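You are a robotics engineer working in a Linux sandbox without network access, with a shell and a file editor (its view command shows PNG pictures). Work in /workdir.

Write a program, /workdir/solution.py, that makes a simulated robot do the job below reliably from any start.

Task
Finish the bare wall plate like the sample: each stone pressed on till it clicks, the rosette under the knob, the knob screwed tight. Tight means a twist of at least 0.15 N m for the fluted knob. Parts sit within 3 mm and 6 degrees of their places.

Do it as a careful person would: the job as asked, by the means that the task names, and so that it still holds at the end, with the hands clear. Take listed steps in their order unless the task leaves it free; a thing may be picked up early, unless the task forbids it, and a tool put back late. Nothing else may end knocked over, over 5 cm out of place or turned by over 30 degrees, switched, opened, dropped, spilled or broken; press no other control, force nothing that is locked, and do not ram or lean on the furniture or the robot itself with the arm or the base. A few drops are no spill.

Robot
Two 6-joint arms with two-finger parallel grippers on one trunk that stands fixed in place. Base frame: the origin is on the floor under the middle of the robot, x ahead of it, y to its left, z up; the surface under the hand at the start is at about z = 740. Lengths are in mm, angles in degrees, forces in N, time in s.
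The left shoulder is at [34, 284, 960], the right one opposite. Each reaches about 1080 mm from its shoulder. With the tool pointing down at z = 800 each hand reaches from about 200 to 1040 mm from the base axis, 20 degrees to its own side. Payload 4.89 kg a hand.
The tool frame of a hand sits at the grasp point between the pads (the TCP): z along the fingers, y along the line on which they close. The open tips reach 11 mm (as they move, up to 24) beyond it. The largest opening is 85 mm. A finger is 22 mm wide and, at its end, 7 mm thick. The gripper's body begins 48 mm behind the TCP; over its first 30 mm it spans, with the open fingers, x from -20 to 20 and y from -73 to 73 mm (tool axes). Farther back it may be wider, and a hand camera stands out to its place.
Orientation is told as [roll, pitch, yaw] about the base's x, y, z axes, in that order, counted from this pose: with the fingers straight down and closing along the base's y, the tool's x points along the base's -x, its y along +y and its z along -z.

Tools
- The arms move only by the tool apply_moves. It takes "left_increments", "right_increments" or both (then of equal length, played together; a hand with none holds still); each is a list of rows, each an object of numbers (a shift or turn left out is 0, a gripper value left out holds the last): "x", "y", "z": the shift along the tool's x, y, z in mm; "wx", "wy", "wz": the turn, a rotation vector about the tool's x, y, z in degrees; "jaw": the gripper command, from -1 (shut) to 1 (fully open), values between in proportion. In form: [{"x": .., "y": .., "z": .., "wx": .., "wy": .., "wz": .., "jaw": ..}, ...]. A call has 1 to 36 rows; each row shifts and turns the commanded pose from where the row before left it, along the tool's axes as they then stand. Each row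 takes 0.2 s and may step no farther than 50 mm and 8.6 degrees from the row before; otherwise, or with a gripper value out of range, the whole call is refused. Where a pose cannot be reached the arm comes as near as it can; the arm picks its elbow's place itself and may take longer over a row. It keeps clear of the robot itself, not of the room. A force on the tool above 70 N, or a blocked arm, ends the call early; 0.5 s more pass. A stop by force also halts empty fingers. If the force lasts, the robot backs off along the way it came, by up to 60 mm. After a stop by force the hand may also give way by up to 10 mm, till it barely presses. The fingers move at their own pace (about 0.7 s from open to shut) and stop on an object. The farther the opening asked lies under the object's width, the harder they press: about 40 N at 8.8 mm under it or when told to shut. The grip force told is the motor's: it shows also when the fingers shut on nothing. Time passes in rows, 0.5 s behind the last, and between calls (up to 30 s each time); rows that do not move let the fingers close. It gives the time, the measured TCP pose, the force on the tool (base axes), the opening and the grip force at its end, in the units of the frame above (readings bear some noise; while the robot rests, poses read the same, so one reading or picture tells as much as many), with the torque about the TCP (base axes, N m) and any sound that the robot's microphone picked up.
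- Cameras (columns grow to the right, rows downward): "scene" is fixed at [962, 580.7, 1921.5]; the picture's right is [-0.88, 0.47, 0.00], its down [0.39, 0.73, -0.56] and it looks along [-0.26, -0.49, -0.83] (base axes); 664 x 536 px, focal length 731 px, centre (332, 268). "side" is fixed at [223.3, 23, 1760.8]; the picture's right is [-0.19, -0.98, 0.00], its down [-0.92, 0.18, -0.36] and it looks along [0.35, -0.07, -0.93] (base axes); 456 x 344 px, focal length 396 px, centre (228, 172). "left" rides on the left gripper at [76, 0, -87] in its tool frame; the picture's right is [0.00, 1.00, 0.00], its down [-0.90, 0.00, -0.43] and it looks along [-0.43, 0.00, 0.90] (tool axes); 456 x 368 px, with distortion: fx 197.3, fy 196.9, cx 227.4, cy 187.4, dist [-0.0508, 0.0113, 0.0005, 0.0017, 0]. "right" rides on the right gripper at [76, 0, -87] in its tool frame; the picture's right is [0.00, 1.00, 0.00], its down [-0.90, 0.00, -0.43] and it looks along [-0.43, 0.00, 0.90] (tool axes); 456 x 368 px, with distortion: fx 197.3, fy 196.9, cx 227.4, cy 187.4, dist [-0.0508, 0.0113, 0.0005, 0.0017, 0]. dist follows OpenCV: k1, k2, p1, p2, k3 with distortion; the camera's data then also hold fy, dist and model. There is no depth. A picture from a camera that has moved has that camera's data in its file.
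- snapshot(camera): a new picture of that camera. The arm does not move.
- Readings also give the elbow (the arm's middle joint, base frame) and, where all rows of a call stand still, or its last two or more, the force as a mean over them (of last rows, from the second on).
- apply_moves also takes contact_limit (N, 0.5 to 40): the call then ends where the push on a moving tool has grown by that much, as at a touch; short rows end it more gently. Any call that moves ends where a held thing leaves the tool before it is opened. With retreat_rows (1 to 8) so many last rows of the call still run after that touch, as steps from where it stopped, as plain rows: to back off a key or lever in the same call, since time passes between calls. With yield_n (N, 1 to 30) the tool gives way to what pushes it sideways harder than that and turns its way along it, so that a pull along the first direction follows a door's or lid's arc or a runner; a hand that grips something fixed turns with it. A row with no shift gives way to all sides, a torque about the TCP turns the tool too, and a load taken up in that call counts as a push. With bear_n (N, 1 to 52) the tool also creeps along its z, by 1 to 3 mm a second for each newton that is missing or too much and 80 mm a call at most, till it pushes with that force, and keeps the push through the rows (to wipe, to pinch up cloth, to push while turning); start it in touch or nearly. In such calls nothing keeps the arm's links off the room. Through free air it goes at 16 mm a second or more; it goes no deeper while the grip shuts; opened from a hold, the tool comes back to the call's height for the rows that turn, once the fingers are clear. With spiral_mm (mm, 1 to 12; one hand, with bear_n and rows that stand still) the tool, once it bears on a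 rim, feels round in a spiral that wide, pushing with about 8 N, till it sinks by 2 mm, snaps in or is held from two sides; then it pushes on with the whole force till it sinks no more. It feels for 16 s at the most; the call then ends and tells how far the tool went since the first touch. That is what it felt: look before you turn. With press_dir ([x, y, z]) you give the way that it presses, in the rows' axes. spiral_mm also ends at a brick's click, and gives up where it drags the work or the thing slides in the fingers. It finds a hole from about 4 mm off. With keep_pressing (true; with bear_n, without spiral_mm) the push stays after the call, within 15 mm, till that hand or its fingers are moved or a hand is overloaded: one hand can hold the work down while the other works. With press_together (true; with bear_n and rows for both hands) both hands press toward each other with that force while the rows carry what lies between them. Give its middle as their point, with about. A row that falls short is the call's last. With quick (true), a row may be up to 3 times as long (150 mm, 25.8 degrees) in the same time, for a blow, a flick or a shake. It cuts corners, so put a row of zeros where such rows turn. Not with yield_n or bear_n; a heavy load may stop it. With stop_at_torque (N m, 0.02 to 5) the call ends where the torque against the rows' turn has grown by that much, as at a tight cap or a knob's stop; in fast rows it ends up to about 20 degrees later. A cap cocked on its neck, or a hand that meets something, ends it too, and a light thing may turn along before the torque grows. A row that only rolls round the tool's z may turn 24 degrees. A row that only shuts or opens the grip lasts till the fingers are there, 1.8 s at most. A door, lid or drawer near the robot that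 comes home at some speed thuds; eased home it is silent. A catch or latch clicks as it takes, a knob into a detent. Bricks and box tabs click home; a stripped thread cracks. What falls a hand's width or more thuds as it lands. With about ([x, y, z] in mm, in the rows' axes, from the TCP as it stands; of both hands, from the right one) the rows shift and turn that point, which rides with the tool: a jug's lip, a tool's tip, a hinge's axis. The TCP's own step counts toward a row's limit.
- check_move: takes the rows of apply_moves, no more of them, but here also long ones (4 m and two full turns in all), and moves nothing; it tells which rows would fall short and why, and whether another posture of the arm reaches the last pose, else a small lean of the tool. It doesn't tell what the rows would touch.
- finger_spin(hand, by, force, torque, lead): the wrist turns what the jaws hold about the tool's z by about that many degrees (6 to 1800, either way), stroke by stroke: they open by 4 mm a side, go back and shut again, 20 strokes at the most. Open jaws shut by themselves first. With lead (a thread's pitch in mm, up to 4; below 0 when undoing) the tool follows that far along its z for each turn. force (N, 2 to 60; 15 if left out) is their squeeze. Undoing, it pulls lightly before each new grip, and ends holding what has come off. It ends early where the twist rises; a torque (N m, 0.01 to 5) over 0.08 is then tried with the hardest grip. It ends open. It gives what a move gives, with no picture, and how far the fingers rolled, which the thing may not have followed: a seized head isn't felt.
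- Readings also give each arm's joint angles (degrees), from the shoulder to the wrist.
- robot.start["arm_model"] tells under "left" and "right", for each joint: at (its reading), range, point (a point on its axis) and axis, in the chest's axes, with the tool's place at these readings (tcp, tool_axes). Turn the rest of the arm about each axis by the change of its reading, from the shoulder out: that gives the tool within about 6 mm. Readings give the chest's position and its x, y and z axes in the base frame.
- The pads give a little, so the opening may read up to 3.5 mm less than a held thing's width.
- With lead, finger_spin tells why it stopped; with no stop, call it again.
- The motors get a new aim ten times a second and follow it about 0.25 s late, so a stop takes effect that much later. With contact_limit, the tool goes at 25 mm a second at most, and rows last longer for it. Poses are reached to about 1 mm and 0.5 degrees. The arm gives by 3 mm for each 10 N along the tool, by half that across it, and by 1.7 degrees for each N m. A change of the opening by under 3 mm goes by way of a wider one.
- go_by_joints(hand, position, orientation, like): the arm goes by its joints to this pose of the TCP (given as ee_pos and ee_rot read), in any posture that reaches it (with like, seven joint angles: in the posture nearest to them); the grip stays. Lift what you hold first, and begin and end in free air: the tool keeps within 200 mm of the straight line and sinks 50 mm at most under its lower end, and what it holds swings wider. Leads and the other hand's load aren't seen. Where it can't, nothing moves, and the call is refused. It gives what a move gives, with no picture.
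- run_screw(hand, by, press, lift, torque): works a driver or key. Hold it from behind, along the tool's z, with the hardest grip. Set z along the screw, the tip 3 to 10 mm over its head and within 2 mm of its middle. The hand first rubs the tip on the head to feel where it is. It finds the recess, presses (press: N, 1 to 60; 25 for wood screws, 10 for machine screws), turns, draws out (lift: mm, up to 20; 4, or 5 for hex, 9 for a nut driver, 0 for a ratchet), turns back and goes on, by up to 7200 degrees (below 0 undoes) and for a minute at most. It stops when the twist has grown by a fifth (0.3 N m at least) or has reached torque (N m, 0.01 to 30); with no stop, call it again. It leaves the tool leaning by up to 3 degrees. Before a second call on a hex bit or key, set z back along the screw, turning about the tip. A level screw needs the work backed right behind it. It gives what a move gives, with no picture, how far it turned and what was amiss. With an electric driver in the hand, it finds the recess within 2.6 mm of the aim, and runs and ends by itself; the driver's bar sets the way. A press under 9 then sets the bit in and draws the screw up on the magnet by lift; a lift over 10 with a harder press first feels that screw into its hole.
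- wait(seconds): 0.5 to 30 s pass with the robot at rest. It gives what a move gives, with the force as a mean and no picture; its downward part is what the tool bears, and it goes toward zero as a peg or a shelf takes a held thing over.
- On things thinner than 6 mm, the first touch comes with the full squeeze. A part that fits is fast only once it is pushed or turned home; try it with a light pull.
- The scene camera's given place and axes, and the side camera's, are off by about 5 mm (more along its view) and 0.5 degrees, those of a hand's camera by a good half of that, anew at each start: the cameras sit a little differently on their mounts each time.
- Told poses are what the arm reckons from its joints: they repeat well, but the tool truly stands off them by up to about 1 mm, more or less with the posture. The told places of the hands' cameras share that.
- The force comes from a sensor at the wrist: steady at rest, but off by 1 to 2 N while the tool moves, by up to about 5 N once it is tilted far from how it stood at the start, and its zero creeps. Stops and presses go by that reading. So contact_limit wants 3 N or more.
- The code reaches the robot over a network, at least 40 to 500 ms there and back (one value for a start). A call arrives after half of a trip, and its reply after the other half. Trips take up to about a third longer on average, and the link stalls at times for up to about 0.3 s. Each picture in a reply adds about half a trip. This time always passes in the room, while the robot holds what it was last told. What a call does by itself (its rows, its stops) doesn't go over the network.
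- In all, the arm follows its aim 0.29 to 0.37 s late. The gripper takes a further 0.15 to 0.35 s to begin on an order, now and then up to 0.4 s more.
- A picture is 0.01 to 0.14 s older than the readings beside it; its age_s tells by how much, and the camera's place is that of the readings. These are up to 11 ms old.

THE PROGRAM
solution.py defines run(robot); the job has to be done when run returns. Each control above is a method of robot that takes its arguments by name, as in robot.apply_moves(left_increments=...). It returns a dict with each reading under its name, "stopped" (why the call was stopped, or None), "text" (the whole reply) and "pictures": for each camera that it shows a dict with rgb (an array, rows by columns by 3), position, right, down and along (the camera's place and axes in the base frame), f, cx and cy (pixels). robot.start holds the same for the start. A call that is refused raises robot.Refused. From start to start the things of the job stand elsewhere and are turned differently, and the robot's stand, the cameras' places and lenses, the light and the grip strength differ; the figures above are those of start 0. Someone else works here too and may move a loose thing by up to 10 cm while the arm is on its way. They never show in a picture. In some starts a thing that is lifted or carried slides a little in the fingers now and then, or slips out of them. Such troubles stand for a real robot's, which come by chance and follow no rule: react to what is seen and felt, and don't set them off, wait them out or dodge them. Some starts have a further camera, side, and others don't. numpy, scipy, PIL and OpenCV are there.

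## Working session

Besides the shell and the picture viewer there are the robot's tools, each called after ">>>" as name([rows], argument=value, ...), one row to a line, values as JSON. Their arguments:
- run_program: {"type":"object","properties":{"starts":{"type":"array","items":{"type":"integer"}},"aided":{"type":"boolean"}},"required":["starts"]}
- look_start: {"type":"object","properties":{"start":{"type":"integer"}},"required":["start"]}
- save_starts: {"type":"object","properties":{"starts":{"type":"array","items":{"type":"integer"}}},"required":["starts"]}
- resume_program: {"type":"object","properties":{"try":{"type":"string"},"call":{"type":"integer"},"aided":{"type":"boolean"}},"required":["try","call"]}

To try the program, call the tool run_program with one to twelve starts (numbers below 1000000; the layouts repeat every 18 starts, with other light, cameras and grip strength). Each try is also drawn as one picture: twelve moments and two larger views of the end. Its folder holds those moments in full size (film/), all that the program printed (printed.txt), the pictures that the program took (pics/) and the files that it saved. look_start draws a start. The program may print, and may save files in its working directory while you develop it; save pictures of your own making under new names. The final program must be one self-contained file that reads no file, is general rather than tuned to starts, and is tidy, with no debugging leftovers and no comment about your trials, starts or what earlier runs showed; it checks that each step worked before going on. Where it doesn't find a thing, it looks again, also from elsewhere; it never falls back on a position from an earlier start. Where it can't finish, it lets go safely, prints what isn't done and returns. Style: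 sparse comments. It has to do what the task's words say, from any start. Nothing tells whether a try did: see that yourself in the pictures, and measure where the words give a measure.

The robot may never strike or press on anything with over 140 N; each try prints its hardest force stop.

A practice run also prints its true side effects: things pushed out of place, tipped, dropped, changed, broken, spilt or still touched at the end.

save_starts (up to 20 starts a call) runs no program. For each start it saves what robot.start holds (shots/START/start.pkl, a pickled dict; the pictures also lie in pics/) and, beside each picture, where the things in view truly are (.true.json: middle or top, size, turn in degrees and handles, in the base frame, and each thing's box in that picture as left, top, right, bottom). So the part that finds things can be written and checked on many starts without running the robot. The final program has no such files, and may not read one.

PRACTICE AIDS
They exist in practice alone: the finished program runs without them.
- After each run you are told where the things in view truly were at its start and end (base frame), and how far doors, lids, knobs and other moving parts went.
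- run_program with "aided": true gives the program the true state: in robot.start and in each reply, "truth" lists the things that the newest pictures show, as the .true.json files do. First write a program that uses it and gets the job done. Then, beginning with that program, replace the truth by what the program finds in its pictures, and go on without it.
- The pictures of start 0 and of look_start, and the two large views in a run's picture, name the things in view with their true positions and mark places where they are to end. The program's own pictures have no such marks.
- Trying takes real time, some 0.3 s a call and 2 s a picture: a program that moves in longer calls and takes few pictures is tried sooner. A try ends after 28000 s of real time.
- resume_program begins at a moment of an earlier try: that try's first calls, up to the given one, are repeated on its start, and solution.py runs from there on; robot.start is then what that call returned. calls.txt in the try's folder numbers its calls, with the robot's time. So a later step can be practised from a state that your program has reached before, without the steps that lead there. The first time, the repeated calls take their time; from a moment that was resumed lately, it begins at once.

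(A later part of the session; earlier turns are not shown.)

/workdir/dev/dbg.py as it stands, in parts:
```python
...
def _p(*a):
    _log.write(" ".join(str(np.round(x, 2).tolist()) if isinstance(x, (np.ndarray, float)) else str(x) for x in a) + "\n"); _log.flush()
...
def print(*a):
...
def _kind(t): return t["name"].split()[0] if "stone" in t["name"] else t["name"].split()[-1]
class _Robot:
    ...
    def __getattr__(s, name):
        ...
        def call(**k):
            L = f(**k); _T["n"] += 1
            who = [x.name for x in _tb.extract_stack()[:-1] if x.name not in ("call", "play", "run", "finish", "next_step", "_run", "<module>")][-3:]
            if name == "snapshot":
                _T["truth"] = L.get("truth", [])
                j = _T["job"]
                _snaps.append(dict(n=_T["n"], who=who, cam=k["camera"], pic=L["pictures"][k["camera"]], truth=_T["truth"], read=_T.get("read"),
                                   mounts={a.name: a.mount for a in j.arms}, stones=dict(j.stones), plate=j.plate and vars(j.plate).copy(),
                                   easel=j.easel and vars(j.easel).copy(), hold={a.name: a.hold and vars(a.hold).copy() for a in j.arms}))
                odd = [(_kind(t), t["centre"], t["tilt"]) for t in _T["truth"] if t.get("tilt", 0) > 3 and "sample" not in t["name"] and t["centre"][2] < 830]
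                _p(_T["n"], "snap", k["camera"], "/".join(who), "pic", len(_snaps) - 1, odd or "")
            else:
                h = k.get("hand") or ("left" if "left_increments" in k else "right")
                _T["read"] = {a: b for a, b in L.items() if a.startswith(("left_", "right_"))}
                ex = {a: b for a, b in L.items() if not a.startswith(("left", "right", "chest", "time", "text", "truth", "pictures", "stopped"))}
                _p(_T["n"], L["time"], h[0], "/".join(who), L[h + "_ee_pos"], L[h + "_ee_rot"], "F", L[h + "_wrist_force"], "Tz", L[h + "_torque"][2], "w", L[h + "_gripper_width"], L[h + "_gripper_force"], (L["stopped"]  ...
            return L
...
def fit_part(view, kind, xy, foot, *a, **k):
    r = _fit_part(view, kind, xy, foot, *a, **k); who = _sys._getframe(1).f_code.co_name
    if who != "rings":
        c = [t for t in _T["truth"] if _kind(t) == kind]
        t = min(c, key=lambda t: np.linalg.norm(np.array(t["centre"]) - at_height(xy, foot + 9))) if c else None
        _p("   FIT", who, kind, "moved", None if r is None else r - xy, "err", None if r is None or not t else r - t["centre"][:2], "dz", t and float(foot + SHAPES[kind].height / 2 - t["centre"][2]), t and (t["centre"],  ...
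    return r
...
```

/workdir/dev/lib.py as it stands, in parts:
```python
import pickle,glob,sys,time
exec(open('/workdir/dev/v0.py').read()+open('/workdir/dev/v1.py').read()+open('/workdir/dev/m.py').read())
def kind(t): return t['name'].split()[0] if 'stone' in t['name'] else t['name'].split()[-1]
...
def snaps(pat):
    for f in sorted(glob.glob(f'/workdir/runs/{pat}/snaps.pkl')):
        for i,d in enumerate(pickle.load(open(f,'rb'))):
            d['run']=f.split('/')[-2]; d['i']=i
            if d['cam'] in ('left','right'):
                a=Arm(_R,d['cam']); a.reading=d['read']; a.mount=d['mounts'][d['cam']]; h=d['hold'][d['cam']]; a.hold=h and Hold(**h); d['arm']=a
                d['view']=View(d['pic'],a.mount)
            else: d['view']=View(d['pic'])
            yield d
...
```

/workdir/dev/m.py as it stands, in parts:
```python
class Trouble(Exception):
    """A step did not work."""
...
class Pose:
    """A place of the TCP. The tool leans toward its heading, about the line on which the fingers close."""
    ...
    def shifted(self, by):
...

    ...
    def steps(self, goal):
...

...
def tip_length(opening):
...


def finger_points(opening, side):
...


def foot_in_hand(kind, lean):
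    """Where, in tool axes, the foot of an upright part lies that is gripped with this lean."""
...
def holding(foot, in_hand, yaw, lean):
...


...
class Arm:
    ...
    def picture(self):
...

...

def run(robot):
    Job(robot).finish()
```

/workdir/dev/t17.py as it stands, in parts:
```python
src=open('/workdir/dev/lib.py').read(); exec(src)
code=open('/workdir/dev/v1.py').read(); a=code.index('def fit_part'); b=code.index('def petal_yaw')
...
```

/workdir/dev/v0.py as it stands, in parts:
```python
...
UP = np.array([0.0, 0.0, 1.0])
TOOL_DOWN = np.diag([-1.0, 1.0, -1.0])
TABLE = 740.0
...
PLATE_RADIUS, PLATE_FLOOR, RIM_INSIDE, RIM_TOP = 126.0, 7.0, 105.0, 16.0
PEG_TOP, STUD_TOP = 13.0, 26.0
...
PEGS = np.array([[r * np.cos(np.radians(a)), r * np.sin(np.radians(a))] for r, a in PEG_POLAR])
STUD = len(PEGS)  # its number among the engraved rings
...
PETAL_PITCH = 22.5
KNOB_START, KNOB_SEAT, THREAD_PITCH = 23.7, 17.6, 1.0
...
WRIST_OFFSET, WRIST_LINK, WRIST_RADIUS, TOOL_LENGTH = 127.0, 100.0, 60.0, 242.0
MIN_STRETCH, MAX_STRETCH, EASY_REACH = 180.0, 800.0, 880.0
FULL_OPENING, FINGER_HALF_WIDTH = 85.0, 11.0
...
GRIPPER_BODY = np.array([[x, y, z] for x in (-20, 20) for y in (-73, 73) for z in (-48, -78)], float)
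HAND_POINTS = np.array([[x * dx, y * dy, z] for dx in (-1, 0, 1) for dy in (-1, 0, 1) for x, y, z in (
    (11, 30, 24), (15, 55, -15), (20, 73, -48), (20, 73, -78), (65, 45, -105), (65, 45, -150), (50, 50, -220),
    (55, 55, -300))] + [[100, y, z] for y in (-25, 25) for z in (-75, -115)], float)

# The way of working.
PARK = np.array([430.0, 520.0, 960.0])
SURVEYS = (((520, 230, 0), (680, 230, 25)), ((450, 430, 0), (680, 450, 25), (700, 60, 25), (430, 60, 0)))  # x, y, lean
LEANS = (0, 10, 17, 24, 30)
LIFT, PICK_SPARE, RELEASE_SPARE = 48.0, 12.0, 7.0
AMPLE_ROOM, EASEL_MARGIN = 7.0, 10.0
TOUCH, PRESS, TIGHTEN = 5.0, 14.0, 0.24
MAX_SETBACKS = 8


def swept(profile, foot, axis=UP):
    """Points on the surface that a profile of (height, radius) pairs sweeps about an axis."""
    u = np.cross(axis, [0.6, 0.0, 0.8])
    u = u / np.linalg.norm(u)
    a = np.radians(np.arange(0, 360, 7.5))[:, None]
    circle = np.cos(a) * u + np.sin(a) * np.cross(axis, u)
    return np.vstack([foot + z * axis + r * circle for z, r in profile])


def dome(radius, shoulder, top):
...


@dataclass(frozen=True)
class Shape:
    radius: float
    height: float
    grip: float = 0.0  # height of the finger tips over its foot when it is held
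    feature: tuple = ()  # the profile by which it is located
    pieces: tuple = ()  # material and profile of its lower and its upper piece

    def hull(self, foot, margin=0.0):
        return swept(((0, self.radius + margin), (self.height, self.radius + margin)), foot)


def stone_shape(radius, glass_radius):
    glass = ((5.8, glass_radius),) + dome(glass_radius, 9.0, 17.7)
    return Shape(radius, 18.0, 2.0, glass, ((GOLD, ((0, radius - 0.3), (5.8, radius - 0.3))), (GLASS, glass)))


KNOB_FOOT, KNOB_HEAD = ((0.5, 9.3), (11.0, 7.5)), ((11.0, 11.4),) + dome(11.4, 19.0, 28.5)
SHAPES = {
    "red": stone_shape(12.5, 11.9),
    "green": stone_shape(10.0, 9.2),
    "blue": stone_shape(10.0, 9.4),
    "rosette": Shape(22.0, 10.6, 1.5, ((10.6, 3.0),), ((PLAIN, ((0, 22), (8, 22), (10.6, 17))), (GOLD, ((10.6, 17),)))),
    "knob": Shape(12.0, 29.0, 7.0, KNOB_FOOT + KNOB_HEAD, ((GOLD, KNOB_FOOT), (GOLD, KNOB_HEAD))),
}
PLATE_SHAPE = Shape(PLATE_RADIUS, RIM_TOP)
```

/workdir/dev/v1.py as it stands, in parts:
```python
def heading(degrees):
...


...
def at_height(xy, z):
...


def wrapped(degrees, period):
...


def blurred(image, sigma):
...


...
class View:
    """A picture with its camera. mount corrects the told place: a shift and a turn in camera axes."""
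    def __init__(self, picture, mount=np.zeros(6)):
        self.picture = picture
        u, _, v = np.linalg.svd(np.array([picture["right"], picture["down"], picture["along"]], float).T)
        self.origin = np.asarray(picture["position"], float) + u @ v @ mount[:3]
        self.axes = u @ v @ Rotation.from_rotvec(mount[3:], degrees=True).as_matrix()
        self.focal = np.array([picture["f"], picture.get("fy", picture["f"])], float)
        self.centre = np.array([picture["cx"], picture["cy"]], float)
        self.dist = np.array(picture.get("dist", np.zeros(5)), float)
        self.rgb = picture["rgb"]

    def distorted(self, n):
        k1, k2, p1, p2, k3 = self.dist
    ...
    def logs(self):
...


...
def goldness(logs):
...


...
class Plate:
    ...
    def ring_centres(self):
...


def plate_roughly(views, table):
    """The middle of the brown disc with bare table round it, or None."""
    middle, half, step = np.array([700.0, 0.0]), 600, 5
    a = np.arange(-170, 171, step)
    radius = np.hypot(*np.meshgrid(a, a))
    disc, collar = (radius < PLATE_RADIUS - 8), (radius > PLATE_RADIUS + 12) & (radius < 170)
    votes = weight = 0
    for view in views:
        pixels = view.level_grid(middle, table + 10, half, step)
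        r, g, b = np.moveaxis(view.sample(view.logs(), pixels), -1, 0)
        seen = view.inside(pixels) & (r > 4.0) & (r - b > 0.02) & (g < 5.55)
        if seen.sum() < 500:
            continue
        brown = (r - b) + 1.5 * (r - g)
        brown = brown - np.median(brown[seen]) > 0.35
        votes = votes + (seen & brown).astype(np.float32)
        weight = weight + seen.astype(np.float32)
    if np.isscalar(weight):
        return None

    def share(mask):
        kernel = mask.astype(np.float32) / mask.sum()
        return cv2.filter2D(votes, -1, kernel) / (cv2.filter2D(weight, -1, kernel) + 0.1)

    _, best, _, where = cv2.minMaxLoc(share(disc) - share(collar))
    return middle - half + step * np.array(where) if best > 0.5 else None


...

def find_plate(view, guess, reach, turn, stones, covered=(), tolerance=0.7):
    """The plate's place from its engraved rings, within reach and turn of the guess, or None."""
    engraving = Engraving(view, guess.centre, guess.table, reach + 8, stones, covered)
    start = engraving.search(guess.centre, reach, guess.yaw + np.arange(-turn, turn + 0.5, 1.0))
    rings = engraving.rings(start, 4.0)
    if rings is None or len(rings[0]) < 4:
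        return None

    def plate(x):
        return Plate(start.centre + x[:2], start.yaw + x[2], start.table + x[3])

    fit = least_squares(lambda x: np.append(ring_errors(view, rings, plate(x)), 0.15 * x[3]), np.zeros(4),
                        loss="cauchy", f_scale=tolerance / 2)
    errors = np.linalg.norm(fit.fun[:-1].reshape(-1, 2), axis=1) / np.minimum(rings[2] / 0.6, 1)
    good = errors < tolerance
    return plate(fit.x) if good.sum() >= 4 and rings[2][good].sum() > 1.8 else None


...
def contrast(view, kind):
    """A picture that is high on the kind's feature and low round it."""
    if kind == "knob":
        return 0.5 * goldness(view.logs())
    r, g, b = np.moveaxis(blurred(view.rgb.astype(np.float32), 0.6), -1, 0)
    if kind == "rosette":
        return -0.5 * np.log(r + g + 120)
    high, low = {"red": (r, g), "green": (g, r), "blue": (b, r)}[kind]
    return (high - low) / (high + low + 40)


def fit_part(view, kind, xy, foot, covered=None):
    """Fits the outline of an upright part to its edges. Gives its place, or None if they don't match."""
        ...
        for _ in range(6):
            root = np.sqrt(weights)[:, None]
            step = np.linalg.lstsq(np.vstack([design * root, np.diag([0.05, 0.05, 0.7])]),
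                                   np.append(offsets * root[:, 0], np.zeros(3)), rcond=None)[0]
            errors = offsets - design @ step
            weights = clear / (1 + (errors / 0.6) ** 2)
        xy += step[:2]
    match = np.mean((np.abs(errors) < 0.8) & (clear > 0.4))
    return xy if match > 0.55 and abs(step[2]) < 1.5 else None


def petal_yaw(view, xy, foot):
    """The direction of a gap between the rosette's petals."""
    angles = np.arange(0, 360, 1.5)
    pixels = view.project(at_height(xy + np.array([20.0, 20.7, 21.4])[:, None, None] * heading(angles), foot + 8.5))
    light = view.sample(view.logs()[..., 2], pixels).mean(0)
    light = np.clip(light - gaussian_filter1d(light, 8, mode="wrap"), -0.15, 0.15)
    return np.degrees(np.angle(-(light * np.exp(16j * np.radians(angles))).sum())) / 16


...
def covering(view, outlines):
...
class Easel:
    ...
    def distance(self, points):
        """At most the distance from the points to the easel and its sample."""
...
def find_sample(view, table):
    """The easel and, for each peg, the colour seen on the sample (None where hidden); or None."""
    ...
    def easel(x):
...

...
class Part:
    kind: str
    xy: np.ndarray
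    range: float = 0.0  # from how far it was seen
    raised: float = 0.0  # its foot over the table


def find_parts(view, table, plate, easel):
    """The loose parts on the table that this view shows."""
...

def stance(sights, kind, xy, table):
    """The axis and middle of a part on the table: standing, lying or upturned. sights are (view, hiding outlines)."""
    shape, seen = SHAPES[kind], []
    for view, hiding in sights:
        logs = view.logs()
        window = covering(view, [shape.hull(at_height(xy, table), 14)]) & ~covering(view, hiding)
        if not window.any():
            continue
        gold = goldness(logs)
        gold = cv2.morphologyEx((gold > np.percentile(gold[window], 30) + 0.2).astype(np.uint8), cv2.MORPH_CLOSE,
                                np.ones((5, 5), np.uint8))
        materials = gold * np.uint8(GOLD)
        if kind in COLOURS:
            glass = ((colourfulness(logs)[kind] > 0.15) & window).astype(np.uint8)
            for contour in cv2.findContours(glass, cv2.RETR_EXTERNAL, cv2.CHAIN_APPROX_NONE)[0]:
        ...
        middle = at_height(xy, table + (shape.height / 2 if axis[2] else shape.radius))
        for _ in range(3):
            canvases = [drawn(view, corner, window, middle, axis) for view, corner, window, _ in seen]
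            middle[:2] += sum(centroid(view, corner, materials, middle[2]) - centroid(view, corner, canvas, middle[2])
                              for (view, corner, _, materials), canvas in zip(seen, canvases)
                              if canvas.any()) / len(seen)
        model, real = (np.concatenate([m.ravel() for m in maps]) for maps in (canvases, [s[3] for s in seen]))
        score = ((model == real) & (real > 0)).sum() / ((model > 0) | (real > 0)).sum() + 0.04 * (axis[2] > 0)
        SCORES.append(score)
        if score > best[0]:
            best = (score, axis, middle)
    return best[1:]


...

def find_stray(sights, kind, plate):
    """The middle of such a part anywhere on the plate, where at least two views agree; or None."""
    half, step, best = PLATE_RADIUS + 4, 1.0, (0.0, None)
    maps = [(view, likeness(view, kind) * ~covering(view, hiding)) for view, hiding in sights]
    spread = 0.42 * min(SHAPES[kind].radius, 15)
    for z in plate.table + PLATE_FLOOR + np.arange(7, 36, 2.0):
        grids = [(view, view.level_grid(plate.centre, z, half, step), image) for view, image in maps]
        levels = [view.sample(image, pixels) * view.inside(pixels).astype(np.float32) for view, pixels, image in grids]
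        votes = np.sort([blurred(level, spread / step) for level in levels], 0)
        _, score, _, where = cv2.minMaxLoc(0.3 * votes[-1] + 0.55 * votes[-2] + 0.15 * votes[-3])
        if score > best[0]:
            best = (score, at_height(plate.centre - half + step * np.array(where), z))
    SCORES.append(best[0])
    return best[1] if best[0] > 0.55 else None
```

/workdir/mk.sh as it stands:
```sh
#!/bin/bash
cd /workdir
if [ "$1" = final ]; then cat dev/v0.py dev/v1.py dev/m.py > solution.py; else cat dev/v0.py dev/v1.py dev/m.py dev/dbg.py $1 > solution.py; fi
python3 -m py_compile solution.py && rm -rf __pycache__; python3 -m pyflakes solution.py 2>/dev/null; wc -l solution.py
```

```bash
cd /workdir; python3 - <<'E'
s=open('dev/v0.py').read()
s=s.replace("KNOB_FOOT, KNOB_HEAD = ((0.5, 9.3), (11.0, 7.5)), ((11.0, 11.4),) + dome(11.4, 19.0, 28.5)",
"KNOB_FOOT = ((0.5, 9.6), (11.0, 7.5))\nKNOB_HEAD = ((11.0, 11.4), (17.0, 11.4), (21.0, 10.2), (24.5, 7.3), (27.0, 4.0), (28.5, 0.0))")
a=s.index("# The way of working."); b=s.index("def swept")
s=s[:a]+'''# The way of working.
PARK = np.array([430.0, 520.0, 960.0])
MAIN_SURVEY = ((520, 230, 0), (680, 230, 25))  # x, y to the hand's side, lean
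WIDER_SURVEY = ((450, 430, 0), (680, 450, 25), (700, 40, 25), (430, 60, 0))
PLATE_VIEWS = ((70, 0, 20, 85), (0, 0, 20, 85), (-70, 0, 20, 85), (0, 25, -10, 75))  # yaw, lean, beyond, height
LEANS, TIPPING_LEANS = (0, 10, 17, 24, 30), (-45, 35)
LIFT, PICK_SPARE, RELEASE_SPARE = 48.0, 12.0, 7.0
AMPLE_ROOM, BULK_MARGIN = 7.0, 10.0
TOUCH, TUG, PRESS = 5.0, 3.5, 14.0
TIGHTEN, TIGHT = 0.24, 0.19  # N m
MAX_SETBACKS = 10


'''+s[b:]
open('dev/v0.py','w').write(s)
s=open('dev/v1.py').read()
s=s.replace("return 0.5 * goldness(view.logs())","return 0.6 * blurred(goldness(view.logs()), 0.9)")
s=s.replace("match > 0.55 and","match > 0.5 and")
s=s.replace("        SCORES.append(score)\n","").replace("    SCORES.append(best[0])\n","")
s=s.replace("return plate(fit.x) if good.sum() >= 4 and rings[2][good].sum() > 1.8 else None","return plate(fit.x) if good.sum() >= 4 and rings[2][good].sum() > (1.8 if reach < 10 else 2.6) else None")
s=s.replace("tolerance=0.7","tolerance=0.8")
s=s.replace("    raised: float = 0.0  # its foot over the table\n","")
open('dev/v1.py','w').write(s)

s=open('dev/m.py').read()
s=s[:s.index("@dataclass\nclass Hold:")]+'''@dataclass
class Hold:
    kind: str
    lean: float
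    foot: np.ndarray  # in tool axes
    upright: bool = True


class Arm:
    def __init__(self, robot, name):
        self.robot, self.name, self.reading = robot, name, robot.start
        self.side = 1 if name == "left" else -1
        self.base = np.add(robot.start["chest position"], robot.start["arm_model"][name]["point"][0])
        self.mount = np.zeros(6)
        self.hold = None
        self.heard = ""

    def read(self, key):
        return np.array(self.reading[f"{self.name}_{key}"], float)

    def pose(self):
        _, pitch, yaw = self.read("ee_rot")
        pose = Pose(self.read("ee_pos"), yaw, -pitch)
        pose.axes = Rotation.from_euler("xyz", self.read("ee_rot"), degrees=True).as_matrix() @ TOOL_DOWN
        return pose

    def foot(self):
        return self.pose().place(self.hold.foot)

    def tips(self):
        """The height of the lowest point of the fingers."""
        return self.pose().place(finger_points(self.read("gripper_width"), 1))[:, 2].min()

    def bearing(self, point):
        return np.degrees(np.arctan2(point[1] - self.base[1], point[0] - self.base[0]))

    def forearm_end(self, pose):
        """The first wrist joint's place, and its distance from the shoulder in the plane of the arm."""
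        wrist = pose.position - TOOL_LENGTH * pose.axes[:, 2]
        out = max(np.linalg.norm((wrist - self.base)[:2]), WRIST_OFFSET)
        along = heading(self.bearing(wrist) + self.side * np.degrees(np.arcsin(WRIST_OFFSET / out)))
        c, s = heading(np.degrees(np.arctan2(pose.axes[:2, 2] @ along, -pose.axes[2, 2])))
        far, high = np.sqrt(out ** 2 - WRIST_OFFSET ** 2) - WRIST_LINK * c, wrist[2] - self.base[2] - WRIST_LINK * s
        return self.base + at_height(far * along, high), np.hypot(far, high)

    def reaches(self, pose):
        return all(MIN_STRETCH < self.forearm_end(p)[1] < MAX_STRETCH for p in (pose, pose.shifted(LIFT * UP)))

    def drawn_in(self, pose):
        """The pose, moved toward the shoulder if it is out of reach."""
        while (excess := self.forearm_end(pose)[1] - MAX_STRETCH) > 0:
            pose = pose.shifted(at_height(-(excess + 1) * heading(self.bearing(pose.position)), 0))
        return pose

    def take(self, reading):
        """Keeps a reply; returns why its call was stopped, or None."""
        self.reading = reading
        self.heard += str(reading.get("heard", ""))
        return reading["stopped"]

    def play(self, rows, **options):
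        return self.take(self.robot.apply_moves(**{f"{self.name}_increments": rows}, **options))

    def move(self, *goals, opening=None, **options):
        rows, last = [], self.pose()
        for goal in goals:
            for pose in last.steps(goal):
                turn = Rotation.from_matrix(last.axes.T @ pose.axes).as_rotvec(degrees=True)
                values = np.append(last.axes.T @ (pose.position - last.position), turn)
                rows.append(dict(zip(("x", "y", "z", "wx", "wy", "wz"), values.tolist())))
                last = pose
        if opening is not None:
            rows[0]["jaw"] = self.jaw(opening)
        for first in range(0, len(rows), 36):
            if self.play(rows[first:first + 36], **options):
                break
        return self.reading["stopped"]

    def miss(self, goal):
        return np.linalg.norm(self.pose().position - goal.position)

    def settle(self, goal, tolerance):
        for _ in range(2):
            if self.miss(goal) > tolerance:
                self.move(goal, contact_limit=TOUCH)

    @staticmethod
    def jaw(opening):
        return float(np.clip(2 * opening / FULL_OPENING - 1, -1, 1))

    def grip(self, opening):
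        self.play([{"jaw": self.jaw(opening)}, {}])

    def grips(self):
        return self.read("gripper_width") > 6 and self.read("gripper_force") > 10

    def grips_across(self, kind):
        return self.grips() and -4 < self.read("gripper_width") - 2 * SHAPES[kind].radius < 1.5

    def check_hold(self):
        if self.hold and not self.grips():
            kind, self.hold = self.hold.kind, None
            raise Trouble(f"the {kind} part left the fingers")

    def look(self):
        """A view from the hand's camera, with the outlines of what hides the scene in it."""
        view = View(self.robot.snapshot(camera=self.name)["pictures"][self.name], self.mount)
        view.hiding = self.outlines()
        return view

    def outlines(self):
        pose, opening = self.pose(), float(self.read("gripper_width"))
        hiding = [pose.place(finger_points(opening, side)) for side in (1, -1)] + [pose.place(GRIPPER_BODY)]
        return hiding + [SHAPES[self.hold.kind].hull(self.foot(), 1.0)] if self.hold else hiding


class Job:
    def __init__(self, robot):
        self.robot = robot
        self.arms = [Arm(robot, "left"), Arm(robot, "right")]
        self.active = None
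        self.plate = self.easel = self.wanted = None
        self.parts = []  # loose on the table, as last seen
        self.stones = {}  # peg: colour of the stone that is fast on it
        self.rosette_on = self.knob_on = self.knob_tight = False
        self.ready = self.inspected = self.inspection_due = False
        self.bad_grips = []  # places and yaws at which the fingers failed
        self.setbacks = 0  # since the last part went on

    def level(self, height=0.0):
        return self.plate.table + height

    def on_plate(self, ring, height):
        return at_height(self.plate.ring_centres()[ring], self.level(height))

    def height(self, arm):
        return arm.foot()[2] - self.level()

    # Moving about

    def bulk_room(self, arm, pose):
        """The gap from hand and wrist to the easel and to the parked other hand."""
        points = np.vstack([pose.place(HAND_POINTS), arm.forearm_end(pose)[0]])
        parked = PARK * [1, -arm.side, 1]
        gaps = np.maximum(np.linalg.norm((points - parked)[:, :2], axis=1) - 110, parked[2] - 30 - points[:, 2])
        if self.easel is not None:
            gaps = np.minimum(gaps, self.easel.distance(points))
        return min(gaps[:-1].min(), gaps[-1] - WRIST_RADIUS)

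    def room(self, arm, pose, opening, ignored=None):
        """The gap between the hand and the nearest thing."""
        rim = (PLATE_RADIUS + RIM_INSIDE) / 2
        rings = [(*self.plate.centre, rim, PLATE_RADIUS - rim, RIM_TOP)]
        rings += [(*part.xy, 0, SHAPES[part.kind].radius, SHAPES[part.kind].height)
                  for part in self.parts if part is not ignored]
        for ring, xy in enumerate(self.plate.ring_centres()):
            shape = SHAPES.get(self.stones.get(ring), Shape(3, (STUD_TOP if ring == STUD else PEG_TOP) - PLATE_FLOOR))
            rings.append((*xy, 0, shape.radius, PLATE_FLOOR + shape.height))
        x, y, radius, half, top = np.array(rings).T[:, :, None]
        points = pose.place(np.vstack([finger_points(opening, side) for side in (1, -1)]))
        beside = np.abs(np.hypot(points[:, 0] - x, points[:, 1] - y) - radius) - half
        return min(np.maximum(beside, points[:, 2] - self.level(top)).min(), self.bulk_room(arm, pose) - BULK_MARGIN)

    def park(self, arm):
        self.travel(arm, Pose(PARK * [1, arm.side, 1]), FULL_OPENING)

    def use(self, arm):
        if self.active not in (None, arm):
            self.park(self.active)
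        self.active = arm

    def travel(self, arm, goal, opening=None):
        """Goes through free air, round the easel if need be."""
        start, goal = arm.pose(), arm.drawn_in(goal)
        enough = min(self.bulk_room(arm, start), self.bulk_room(arm, goal), 45) - 5
        best = (-np.inf, None)
        for back in range(0, 301, 30):
            line = max(start.position[0], goal.position[0]) - back
            path = [p.shifted([line - p.position[0], 0, 0]) for p in (start, goal) if p.position[0] > line] + [goal]
            room = min(self.bulk_room(arm, pose) for a, b in zip([start] + path, path) for pose in a.steps(b))
            if room > best[0]:
                best = (room, path)
            if room >= enough:
                break
        for path in (best[1], [goal], [goal]):
            stopped = arm.move(*path, opening=opening)
            arm.check_hold()
            if stopped:
                raise Trouble(f"the {arm.name} hand was stopped on its way")
            if arm.miss(goal) < 4:
                return
        raise Trouble(f"the {arm.name} hand did not get where it was sent")

    def rise(self, arm, height=LIFT):
        """Straight up, till the finger tips are that high over the table."""
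        for _ in range(2):
            if (missing := self.level(height) - arm.tips()) > 5:
                arm.move(arm.pose().shifted(missing * UP))

    # Looking

    def notice(self, view):
        for part in find_parts(view, self.level(), self.plate, self.easel):
            same = [p for p in self.parts if np.linalg.norm(p.xy - part.xy) < 14 + 0.015 * max(p.range, part.range)]
            if not any(p.range < 0.7 * part.range for p in same):
                self.parts = [p for p in self.parts if p not in same] + [part]

    def scene(self):
        return View(self.robot.snapshot(camera="scene")["pictures"]["scene"])

    def survey(self, arm, spot):
        self.use(arm)
        x, y, lean = spot
        self.travel(arm, Pose([x, y * arm.side, PARK[2]], 0, lean), FULL_OPENING)
        return arm.look()

    def plate_views(self, arm):
        views = []
        for yaw, lean, beyond, height in PLATE_VIEWS:
            place = at_height(self.plate.centre + beyond * heading(yaw), self.level(height))
            self.travel(arm, Pose(place, yaw, lean), FULL_OPENING)
            views.append(arm.look())
        return views

    def calibrate(self, arm):
        """Finds the bare plate, and from it how the hand's camera truly sits."""
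        self.use(arm)
        for beyond, height, reach in ((20, 140, 40), (-30, 130, 70), (60, 120, 130)):
            self.travel(arm, Pose(at_height(self.plate.centre + [beyond, 0], self.level(height))), FULL_OPENING)
            view = arm.look()
            if (plate := find_plate(view, self.plate, reach, 45, {}, tolerance=1.5)) is not None:
                break
        else:
            raise Trouble("the bare plate is not where it seemed to be")
        self.plate = Plate(plate.centre, plate.yaw, self.level())
        result = calibrate([v.picture for v in [view] + self.plate_views(arm)], self.plate)
        if result is None:
            raise Trouble("the views of the plate do not agree")
        arm.mount, self.plate = result

    def read_sample(self, arm):
        for shift, height in (([-30, 0], 190), ([-90, 120], 220), ([-90, -120], 220)):
            self.travel(arm, Pose(at_height(self.plate.centre + shift, self.level(height)), 0, 40), FULL_OPENING)
            sample = find_sample(arm.look(), self.level())
            if sample is not None and None not in sample[1]:
                self.easel, self.wanted = sample
                return
        raise Trouble("the sample could not be read")

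    def look_around(self):
        left, right = self.arms
        self.active = None
        for arm in self.arms:
            self.park(arm)
        scene = self.scene()
        spots = MAIN_SURVEY + (WIDER_SURVEY[2:] if self.setbacks else ())
        surveys = [(left, self.survey(left, spot)) for spot in spots]
        earlier = [] if self.setbacks else [View(picture) for picture in self.robot.start["pictures"].values()]
        centre = plate_roughly(earlier + [scene] + [view for _, view in surveys], TABLE)
        if centre is None:
            raise Trouble("the bare plate was not found")
        self.plate = Plate(centre, 0.0, TABLE)
        self.calibrate(left)
        self.read_sample(left)
        surveys += [(right, self.survey(right, spot)) for spot in MAIN_SURVEY]
        self.calibrate(right)
        for view in [scene] + [View(view.picture, arm.mount) for arm, view in surveys]:
            self.notice(view)
        self.ready = True

    def loose(self, kinds):
        """The loose parts of these kinds; looks for them if none is known."""
        arms = sorted(self.arms, key=lambda arm: arm is not self.active)
        spots = [(arm, spot) for spots in (MAIN_SURVEY, WIDER_SURVEY) for arm in arms for spot in spots]
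        while not (found := [part for part in self.parts if part.kind in kinds]):
            if not spots:
                self.inspection_due = True
                self.notice(self.scene())
                raise Trouble(f"no loose {' or '.join(sorted(kinds))} part was seen on the table")
            self.notice(self.survey(*spots.pop(0)))
        return found

    def plate_seen_in(self, view):
        for reach, turn in ((5, 3), (110, 45)):
            plate = find_plate(view, self.plate, reach, turn, self.stones, view.hiding)
            if plate is not None:
                self.plate = Plate(plate.centre, plate.yaw, self.level())
                return True
        return False

    def view_plate(self, arm, pose, opening=None):
        """Looks at the plate from that pose, moved on till the hand hides little of it; updates its place."""
        ahead = heading(pose.yaw)
        beyond = max(40 - (pose.position[:2] - self.plate.centre) @ ahead, 0)
        self.travel(arm, pose.shifted(at_height(beyond * ahead, 0)), opening)
        view = arm.look()
        if self.plate_seen_in(view):
            return view
        for shift, height in ((60 * ahead, 110), (60 * ahead[::-1] * [1, -1], 130), (-40 * ahead, 160)):
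            place = at_height(self.plate.centre + shift, self.level(height))
            self.travel(arm, Pose(place, pose.yaw, pose.lean))
            view = arm.look()
            if self.plate_seen_in(view):
                return view
        if (centre := plate_roughly([view, self.scene()], self.level())) is not None:
            self.plate.centre = centre
        raise Trouble("the plate is not where it was")

    # Planning

    def best_pose(self, arm, point, in_hand, lean, opening, ignored=None, yaws=None, least_room=0.0):
        """Cost and pose of the roomiest way for this arm to bring a point of the hand to that point."""
        best, bearing = (np.inf, None), arm.bearing(point)
        failed = [yaw for xy, yaw in self.bad_grips if np.linalg.norm(xy - point[:2]) < 6]
        for turn in np.arange(-90, 91, 7.5) if yaws is None else wrapped(np.array(yaws) - bearing, 360):
            pose = holding(point, in_hand, bearing + turn, lean)
            if abs(turn) < 110 and arm.reaches(pose):
                room = self.room(arm, pose, opening, ignored)
                cost = max(AMPLE_ROOM - room, 0) ** 2 + 0.03 * abs(pose.yaw)
                cost += 25 * sum(abs(wrapped(pose.yaw - yaw, 180)) < 25 for yaw in failed)
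                if room > least_room and cost < best[0]:
                    best = (cost, pose)
        return best

    def upright_pose(self, arm, kind, foot, lean, spare, ignored=None):
        return self.best_pose(arm, foot, foot_in_hand(kind, lean), lean, 2 * SHAPES[kind].radius + spare, ignored)

    def plan(self, part, foot, leans):
        """The arm and lean that best take the part to that place, or None."""
        best = (np.inf, None)
        for lean in leans:
            for arm in self.arms:
                cost = 0.6 * lean + 3 * (arm is not self.active)
                for place, spare in ((at_height(part.xy, self.level()), PICK_SPARE), (foot, RELEASE_SPARE)):
                    if cost < best[0]:
                        cost += self.upright_pose(arm, part.kind, place, lean, spare, part)[0]
                if cost < best[0]:
                    best = (cost, (arm, lean))
        return best[1]

    def free_spot(self, near):
        """A clear place on the table within easy reach of both hands."""
        spots = np.stack(np.meshgrid(np.arange(450, 740, 15.0), np.arange(-300, 301, 15.0)), -1).reshape(-1, 2)
        gaps = [np.linalg.norm(spots - part.xy, axis=1) - SHAPES[part.kind].radius for part in self.parts]
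        gaps += [np.linalg.norm(spots - self.plate.centre, axis=1) - PLATE_RADIUS,
                 self.easel.distance(at_height(spots, self.level())) - 100]
        gaps += [EASY_REACH + 40 - np.linalg.norm(spots - arm.base[:2], axis=1) for arm in self.arms]
        cost = 20 * np.maximum(70 - np.min(gaps, 0), 0) + np.linalg.norm(spots - near[:2], axis=1)
        return at_height(spots[cost.argmin()], self.level())

    def next_stone(self):
        """A loose stone and its peg, paired so that no hand has to stretch more than it must."""
        free = [peg for peg in range(len(PEGS)) if peg not in self.stones]
        stones, pegs = self.loose({self.wanted[peg] for peg in free}), self.plate.pegs()

        def strain(arm, stone, peg):
            far = max(np.linalg.norm(xy - arm.base[:2]) for xy in (stone.xy, pegs[peg]))
            return max(far - EASY_REACH, 0) ** 2 + 0.01 * far + 1e7 * (stone.kind != self.wanted[peg])

        costs = np.array([[[strain(arm, stone, peg) for arm in self.arms] for peg in free] for stone in stones])
        pairs = [pair for pair in zip(*linear_sum_assignment(costs.min(2))) if costs[pair].min() < 1e7]
        pairs.sort(key=lambda pair: (self.arms[costs[pair].argmin()] is not self.active, free[pair[1]] // 4))
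        i, j = pairs[self.setbacks // 2 % len(pairs)]
        return stones[i], free[j]

    # Handling

    def sight(self, arm, part, lean):
        """Looks closely at a part before it is gripped. Returns it, as now seen, and the pose that grips it."""
        kind, looks = part.kind, []
        for _ in range(4):
            pose = self.upright_pose(arm, kind, at_height(part.xy, self.level()), lean, PICK_SPARE, part)[1]
            if pose is None:
                raise Trouble(f"there is no room to grip the {kind} part")
            lookout, expected = pose.shifted(LIFT * UP), part.xy
            if looks:
                aside = [lookout.shifted(at_height(50 * heading(pose.yaw + turn), 0)) for turn in (-45, 45)]
                lookout = max(aside, key=lambda p: min(self.bulk_room(arm, p), 40) - 0.01 * arm.forearm_end(p)[1])
                lookout = lookout if self.bulk_room(arm, lookout) > 15 else pose.shifted((LIFT + 30) * UP)
            self.travel(arm, lookout, 2 * SHAPES[kind].radius + 30)
            view = arm.look()
            self.parts.remove(part)
            self.notice(view)
            near = [p for p in self.parts if p.kind == kind and np.linalg.norm(p.xy - expected) < 35]
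            if not near:
                raise Trouble(f"the {kind} part is no longer where it was seen")
            part = min(near, key=lambda p: np.linalg.norm(p.xy - expected))
            if np.linalg.norm(part.xy - expected) > 14:
                looks = []
                continue
            looks.append(view)
            axis, middle = stance(looks, kind, part.xy, self.level())
            if len(looks) < 2 and (axis[2] < 1 or kind == "knob"):
                continue
            if axis[2] < 1:
                self.stand_up(part, axis, middle)
                raise Trouble(f"the {kind} part had fallen over")
            fits = [xy for look in looks if (xy := fit_part(look, kind, part.xy, self.level())) is not None]
            if fits or len(looks) > 1:
                part.xy = fits[0] if fits else middle[:2]
                return part, holding(at_height(part.xy, self.level()), foot_in_hand(kind, lean), pose.yaw, lean)
        raise Trouble(f"the {kind} part could not be made out")

    def close_on(self, arm, kind, place, pose, opening, slack):
        """Comes down on the part at that place and shuts the fingers; they may be held up by slack."""
        above = pose.shifted((self.level(LIFT) - pose.place(finger_points(opening, 1))[:, 2].min()) * UP)
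        self.travel(arm, above, opening)
        arm.settle(above, 1.2)
        if not arm.move(pose, contact_limit=TOUCH):
            arm.settle(pose, 1.0)
        if arm.pose().position[2] < pose.position[2] + slack:
            arm.grip(0)
            if arm.grips():
                return
            arm.grip(opening)
        self.bad_grips.append((place[:2], pose.yaw))
        raise Trouble(f"the fingers did not get hold of the {kind} part")

    def lift(self, arm):
        self.rise(arm, LIFT + SHAPES[arm.hold.kind].grip)
        arm.check_hold()

    def pick(self, arm, part, lean):
        self.use(arm)
        part, pose = self.sight(arm, part, lean)
        kind, foot = part.kind, at_height(part.xy, self.level())
        if self.room(arm, pose, 2 * SHAPES[kind].radius + PICK_SPARE, part) < 3:
            pose = self.upright_pose(arm, kind, foot, lean, PICK_SPARE, part)[1] or pose
        self.close_on(arm, kind, foot, pose, 2 * SHAPES[kind].radius + PICK_SPARE, 2.5)
        now = arm.pose()
        arm.hold = Hold(kind, lean, now.axes.T @ (foot - now.position) * [1, 0, 1])
        if not arm.grips_across(kind):
            self.bad_grips.append((part.xy, pose.yaw))
            self.let_go(arm)
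            raise Trouble(f"the {kind} part did not sit right in the fingers")
        self.parts.remove(part)
        self.lift(arm)

    def let_go(self, arm, spare=RELEASE_SPARE):
        width = max(arm.read("gripper_width"), 2 * SHAPES[arm.hold.kind].radius)
        arm.hold = None
        arm.grip(width + spare)
        self.rise(arm)

    def set_down(self, arm, spot):
        hold = arm.hold
        pose = self.best_pose(arm, spot, hold.foot, hold.lean, 2 * SHAPES[hold.kind].radius + 18, least_room=-9)[1]
        self.travel(arm, pose.shifted(LIFT * UP))
        arm.move(pose.shifted(-12 * UP), contact_limit=TOUCH)
        arm.check_hold()
        part = Part(hold.kind, arm.foot()[:2], np.inf)
        self.parts.append(part)
        self.let_go(arm, 18)
        return part

    def is_fast(self, arm):
        """Tries the held part with a light pull."""
        pose = arm.pose()
        resisted = arm.move(*(pose.shifted(k * UP) for k in np.arange(0.7, 7, 0.7)), contact_limit=TUG)
        arm.check_hold()
        return bool(resisted) and arm.pose().position[2] < pose.position[2] + 4

    def clear_away(self, kind, middle, floor, ignored=None):
        """Takes a part that lies anyhow to a free place on the table. False if it is fast where it is."""
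        shape, options = SHAPES[kind], []
        opening = np.hypot(2 * shape.radius, shape.height) + 7
        tips = at_height(middle[:2], max(middle[2] - 8, floor + 2))
        for arm in self.arms:
            for lean in LEANS:
                in_hand = foot_in_hand(kind, lean) - shape.grip * Pose(tips, 0, lean).axes.T @ -UP
                cost, pose = self.best_pose(arm, tips, in_hand, lean, opening, ignored, least_room=-9)
                options.append((cost + lean + 3 * (arm is not self.active), arm, pose, in_hand))
        _, arm, pose, in_hand = min(options, key=lambda option: option[0])
        if pose is None:
            raise Trouble(f"no hand can get at the {kind} part")
        self.use(arm)
        self.close_on(arm, kind, middle, pose, opening, middle[2] - tips[2])
        arm.hold = Hold(kind, pose.lean, in_hand + pose.axes.T @ (-4 * UP))
        if self.is_fast(arm):
            self.let_go(arm)
            return False
        self.parts = [part for part in self.parts if part is not ignored]
        self.lift(arm)
        self.set_down(arm, self.free_spot(middle))
        return True

    def stand_up(self, part, axis, middle):
        """Grips a fallen part with the hand leaning one way and puts it down with the hand leaning the other."""
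        shape, options = SHAPES[part.kind], []
        opening = 2 * shape.radius + 16
        bearings = np.arange(0, 360, 15.0) if axis[2] else np.degrees(np.arctan2(axis[1:2], axis[:1]))
        for arm in self.arms:
            for (lean, end), yaws in ((TIPPING_LEANS, bearings), (TIPPING_LEANS[::-1], bearings + 180)):
                corner = np.array([np.sign(lean) * FINGER_HALF_WIDTH, 0, tip_length(2 * shape.radius)])
                in_hand = corner + Pose(middle, 0, lean).axes.T @ (UP * min(middle[2] - self.level(2), 10))
                cost, pose = self.best_pose(arm, middle, in_hand, lean, opening, part, yaws, least_room=2)
                options.append((cost + 3 * (arm is not self.active), arm, pose, in_hand, end))
        _, arm, pose, in_hand, end = min(options, key=lambda option: option[0])
        if pose is None:
            self.clear_away(part.kind, middle, self.level(), part)
            return
        self.use(arm)
        self.close_on(arm, part.kind, middle, pose, opening, 4)
        arm.hold = Hold(part.kind, end, in_hand + Pose(middle, 0, end).axes.T @ (-UP * shape.height / 2))
        self.parts.remove(part)
        self.lift(arm)
        self.set_down(arm, self.free_spot(middle))

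    def fetch(self, part, foot, leans):
        """Picks the part up so that it can be put at that place, by way of the table if no one grip does it."""
        plan = self.plan(part, foot, leans)
        if plan is None:
            spot = self.free_spot(part.xy)
            if (first := self.plan(part, spot, LEANS)) is None:
                self.parts.remove(part)
                self.clear_away(part.kind, at_height(part.xy, self.level(SHAPES[part.kind].height / 2)), self.level())
                raise Trouble(f"the {part.kind} part was hard to get at")
            self.pick(first[0], part, first[1])
            part = self.set_down(first[0], spot)
            if (plan := self.plan(part, foot, leans)) is None:
                raise Trouble(f"no hand can put the {part.kind} part in its place")
        self.pick(plan[0], part, plan[1])
        return plan[0]

    def aim(self, arm, ring, seat):
        """Measures the plate and the grip from above. Returns the yaw to come down with, and the view."""
        hold = arm.hold

        def best():
            pose = self.upright_pose(arm, hold.kind, self.on_plate(ring, seat), hold.lean, RELEASE_SPARE)[1]
            if pose is None:
                raise Trouble(f"there is no room to put the {hold.kind} part on")
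            return pose

        pose, expected = best(), self.on_plate(ring, seat)
        view = self.view_plate(arm, pose.shifted((LIFT - seat) * UP))
        foot = arm.foot()
        if (xy := fit_part(view, hold.kind, foot[:2], foot[2])) is not None:
            hold.foot = hold.foot + arm.pose().axes.T @ at_height(xy - foot[:2], 0) * [1, 0, 1]
        elif not self.setbacks:
            raise Trouble(f"the {hold.kind} part does not sit well in the fingers")
        return (best() if np.linalg.norm(self.on_plate(ring, seat) - expected) > 8 else pose).yaw, view

    def over(self, arm, ring, height, yaw):
        return holding(self.on_plate(ring, height), arm.hold.foot, yaw, arm.hold.lean)

    def come_close(self, arm, ring, height, yaw):
        """Brings the held part's foot down to that height over a peg or the stud."""
        above, goal = self.over(arm, ring, LIFT, yaw), self.over(arm, ring, height, yaw)
        if arm.miss(above) > 4 or abs(arm.pose().yaw - yaw) > 3:
            self.travel(arm, above)
        if not arm.move(goal, contact_limit=TOUCH):
            arm.settle(goal, 0.8)
        arm.check_hold()

    def feel_in(self, arm, force):
        down = arm.pose().axes.T @ -UP
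        arm.play([{}] * 8, bear_n=force, spiral_mm=4, press_dir=down.tolist())
        arm.check_hold()

    def recover(self):
        """Gets the hand up and empty after a setback."""
        arm = self.active
        if not self.ready:
            return
        self.rise(arm)
        if np.linalg.norm(arm.pose().position[:2] - self.plate.centre) < PLATE_RADIUS + 30:
            self.inspection_due = True
        if arm.hold and arm.grips():
            self.set_down(arm, self.free_spot(arm.foot()))
        arm.hold = None
        self.travel(arm, arm.pose().shifted(30 * UP), FULL_OPENING)
        self.notice(arm.look())

    # The steps of the job

    def set_stone(self):
        stone, peg = self.next_stone()
        arm = self.fetch(stone, self.on_plate(peg, PLATE_FLOOR), LEANS)
        arm.heard = ""
        for _ in range(2):
            yaw, _ = self.aim(arm, peg, PLATE_FLOOR)
            self.come_close(arm, peg, PEG_TOP + 2, yaw)
            if "snap" not in arm.heard:
                self.feel_in(arm, PRESS)
            if "snap" in arm.heard or self.is_fast(arm):
                break
            self.lift(arm)
        else:
            raise Trouble(f"the {stone.kind} stone did not click")
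        self.stones[peg] = stone.kind
        self.let_go(arm)
        view = self.view_plate(arm, arm.pose(), 60)
        if not stone_sits(view, self.plate, peg, stone.kind):
            raise Trouble(f"the {stone.kind} stone was not seen on its peg")

    def fit_rosette(self):
        rosette = min(self.loose({"rosette"}), key=lambda part: part.range)
        arm = self.fetch(rosette, self.on_plate(STUD, PLATE_FLOOR), LEANS)
        for _ in range(3):
            _, view = self.aim(arm, STUD, PLATE_FLOOR)
            foot = arm.foot()
            yaw = arm.pose().yaw + wrapped(self.plate.yaw - petal_yaw(view, foot[:2], foot[2]), PETAL_PITCH)
            self.come_close(arm, STUD, STUD_TOP + 3, yaw)
            for force in (TOUCH, 8, 12):
                if self.height(arm) > PLATE_FLOOR + 2:
                    arm.move(self.over(arm, STUD, PLATE_FLOOR - 4, yaw), contact_limit=force)
                    arm.check_hold()
            if self.height(arm) < PLATE_FLOOR + 7:
                break
            self.lift(arm)
        else:
            raise Trouble("the rosette did not go down the stud")
        self.let_go(arm)
        self.rosette_on = True
        view = self.view_plate(arm, arm.pose(), FULL_OPENING)
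        off = wrapped(petal_yaw(view, self.plate.centre, self.level(PLATE_FLOOR)) - self.plate.yaw, PETAL_PITCH)
        print("petal", off)

    def start_knob(self):
        knob = min(self.loose({"knob"}), key=lambda part: part.range)
        arm = self.fetch(knob, self.on_plate(STUD, KNOB_SEAT), [0])
        for _ in range(3):
            yaw, _ = self.aim(arm, STUD, KNOB_SEAT)
            self.come_close(arm, STUD, STUD_TOP + 3, yaw)
            arm.move(self.over(arm, STUD, KNOB_SEAT - 2, yaw), contact_limit=4)
            arm.check_hold()
            print("knob height", self.height(arm))
            if abs(self.height(arm) - KNOB_START) < 1.5:
                return arm, yaw
            self.lift(arm)
        raise Trouble("the knob did not sit on the thread")

    def screw_knob(self):
        arm, yaw = self.start_knob()
        start, turns = arm.pose(), 0.0
        arm.hold = None
        while turns < 10 and not self.knob_tight:
            stopped = arm.take(self.robot.finger_spin(hand=arm.name, by=720, force=15, torque=TIGHTEN,
                                                      lead=THREAD_PITCH))
            turns += max(abs(arm.reading.get("fingers rolled", 720)) / 360, 0.5)
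            sunk = min(turns * THREAD_PITCH, KNOB_START - KNOB_SEAT)
            arm.move(Pose(start.position - sunk * UP, yaw), contact_limit=TOUCH)
            if stopped:
                arm.grip(0)
                before = arm.read("torque")[2]
                arm.play([{"wz": 1.0}] * 20, stop_at_torque=TIGHT + 0.01)
                self.knob_tight = arm.grips_across("knob") and before - arm.read("torque")[2] > TIGHT
                print("twist", turns, before - arm.read("torque")[2])
                arm.grip(2 * SHAPES["knob"].radius + RELEASE_SPARE)
        self.rise(arm)
        if not self.knob_tight:
            raise Trouble("the knob did not get tight")

    def inspect(self):
        """Checks from several sides what is on the plate, and clears away a part that lies loose on it."""
        arm = min(self.arms, key=lambda a: np.linalg.norm(self.plate.centre - a.base[:2]) + 90 * (a is not self.active))
        self.use(arm)
        self.view_plate(arm, Pose(self.on_plate(STUD, 85)), FULL_OPENING)
        views = self.plate_views(arm)
        self.stones = {peg: colour for peg, colour in self.stones.items()
                       if any(stone_sits(view, self.plate, peg, colour) for view in views)}
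        fixed = [SHAPES[colour].hull(self.on_plate(peg, PLATE_FLOOR), 0.5) for peg, colour in self.stones.items()]
        if self.rosette_on:
            fixed.append(SHAPES["rosette"].hull(self.on_plate(STUD, PLATE_FLOOR)))
        for view in views:
            self.notice(view)
            view.hiding += fixed
        kinds = {self.wanted[peg] for peg in range(len(PEGS)) if peg not in self.stones}
        kinds = kinds or ({"rosette"} if not self.rosette_on else set() if self.knob_tight else {"knob"})
        for kind in sorted(kinds):
            if (middle := find_stray(views, kind, self.plate)) is not None:
                if not self.clear_away(kind, middle, self.level(PLATE_FLOOR)):
                    peg = int(np.linalg.norm(self.plate.pegs() - middle[:2], axis=1).argmin())
                    if self.wanted[peg] == kind and any(stone_sits(view, self.plate, peg, kind) for view in views):
                        self.stones[peg] = kind
                raise Trouble(f"a {kind} part lay on the plate")
        self.inspection_due = False
        self.inspected = not self.undone()

    def undone(self):
        missing = len(PEGS) - len(self.stones)
        return ([f"{missing} of the stones"] * (missing > 0) + ["the rosette"] * (not self.rosette_on)
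                + ["the knob"] * (not self.knob_tight))

    def next_step(self):
        if not self.ready:
            self.look_around()
        elif self.inspection_due or not self.undone():
            self.inspect()
        elif len(self.stones) < len(PEGS):
            self.set_stone()
        elif not self.rosette_on:
            self.fit_rosette()
        else:
            self.screw_knob()

    def finish(self):
        shaken, most = False, 0
        while not self.inspected and self.setbacks < MAX_SETBACKS:
            try:
                if shaken:
                    self.recover()
                    shaken = False
                self.next_step()
            except (Trouble, self.robot.Refused) as trouble:
                print(f"Setback: {trouble}.")
                shaken = True
                self.setbacks += 1
            done = self.ready + len(self.stones) + self.rosette_on + self.knob_tight
            if done > most:
                most, self.setbacks = done, 0
        if self.active:
            self.park(self.active)
        print("Not done: " + ", ".join(self.undone()) + "." if self.undone() else "The plate is finished.")


def run(robot):
    Job(robot).finish()
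'''
open('dev/m.py','w').write(s)

s=open('dev/v1.py').read()
s=s.replace('''        self.rgb = picture["rgb"]
''','''        self.rgb = picture["rgb"]
        self.hiding = []  # outlines of things in the way
''')
s=s.replace('''def stance(sights, kind, xy, table):
    """The axis and middle of a part on the table: standing, lying or upturned. sights are (view, hiding outlines)."""''','''def stance(views, kind, xy, table):
    """The axis and middle of a part on the table: standing, lying or upturned."""''')
s=s.replace("    for view, hiding in sights:\n","    for view in views:\n").replace("~covering(view, hiding)\n","~covering(view, view.hiding)\n")
s=s.replace("def find_stray(sights,","def find_stray(views,").replace("~covering(view, hiding)) for view, hiding in sights]","~covering(view, view.hiding)) for view in views]")
s=s.replace('''def petal_yaw(''','''def stone_sits(view, plate, peg, colour):
    place = plate.pegs()[peg]
    xy = fit_part(view, colour, place, plate.table + PLATE_FLOOR)
    return xy is not None and np.linalg.norm(xy - place) < 2.5


def petal_yaw(''')
open('dev/v1.py','w').write(s)
s=open('dev/lib.py').read()
s=s.replace("d['view']=View(d['pic'],a.mount)","d['view']=View(d['pic'],a.mount); d['view'].hiding=a.outlines()")
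open('dev/lib.py','w').write(s)
s=open('dev/dbg.py').read()
s=s.replace('''if x.name not in ("call", "play",''','''if x.name not in ("call", "play", "look", "move", "_run_code", "_run_module_as_main",''')
s=s.replace('''if who != "rings":''','''if who not in ("rings", "stone_sits"):''')
s=s.replace("def run(robot):\n",'''_stance, _stray = stance, find_stray
def stance(views, kind, *a):
    r = _stance(views, kind, *a); t = min([t for t in _T["truth"] if _kind(t) == kind], key=lambda t: np.linalg.norm(t["centre"] - r[1]), default=None)
    if r[0][2] < 1 or (t and t["tilt"] > 10): _p("   STANCE", len(views), kind, *r, t and (t["centre"], t["tilt"]))
    return r
def find_stray(views, kind, *a):
    r = _stray(views, kind, *a); t = r is not None and min([t for t in _T["truth"] if _kind(t) == kind], key=lambda t: np.linalg.norm(t["centre"] - r), default=None)
    _p("   STRAY", kind, r, t and (t["centre"], t["tilt"]))
    return r
def run(robot):
''')
open('dev/dbg.py','w').write(s)
E
./mk.sh
```

```text
1485 solution.py
```

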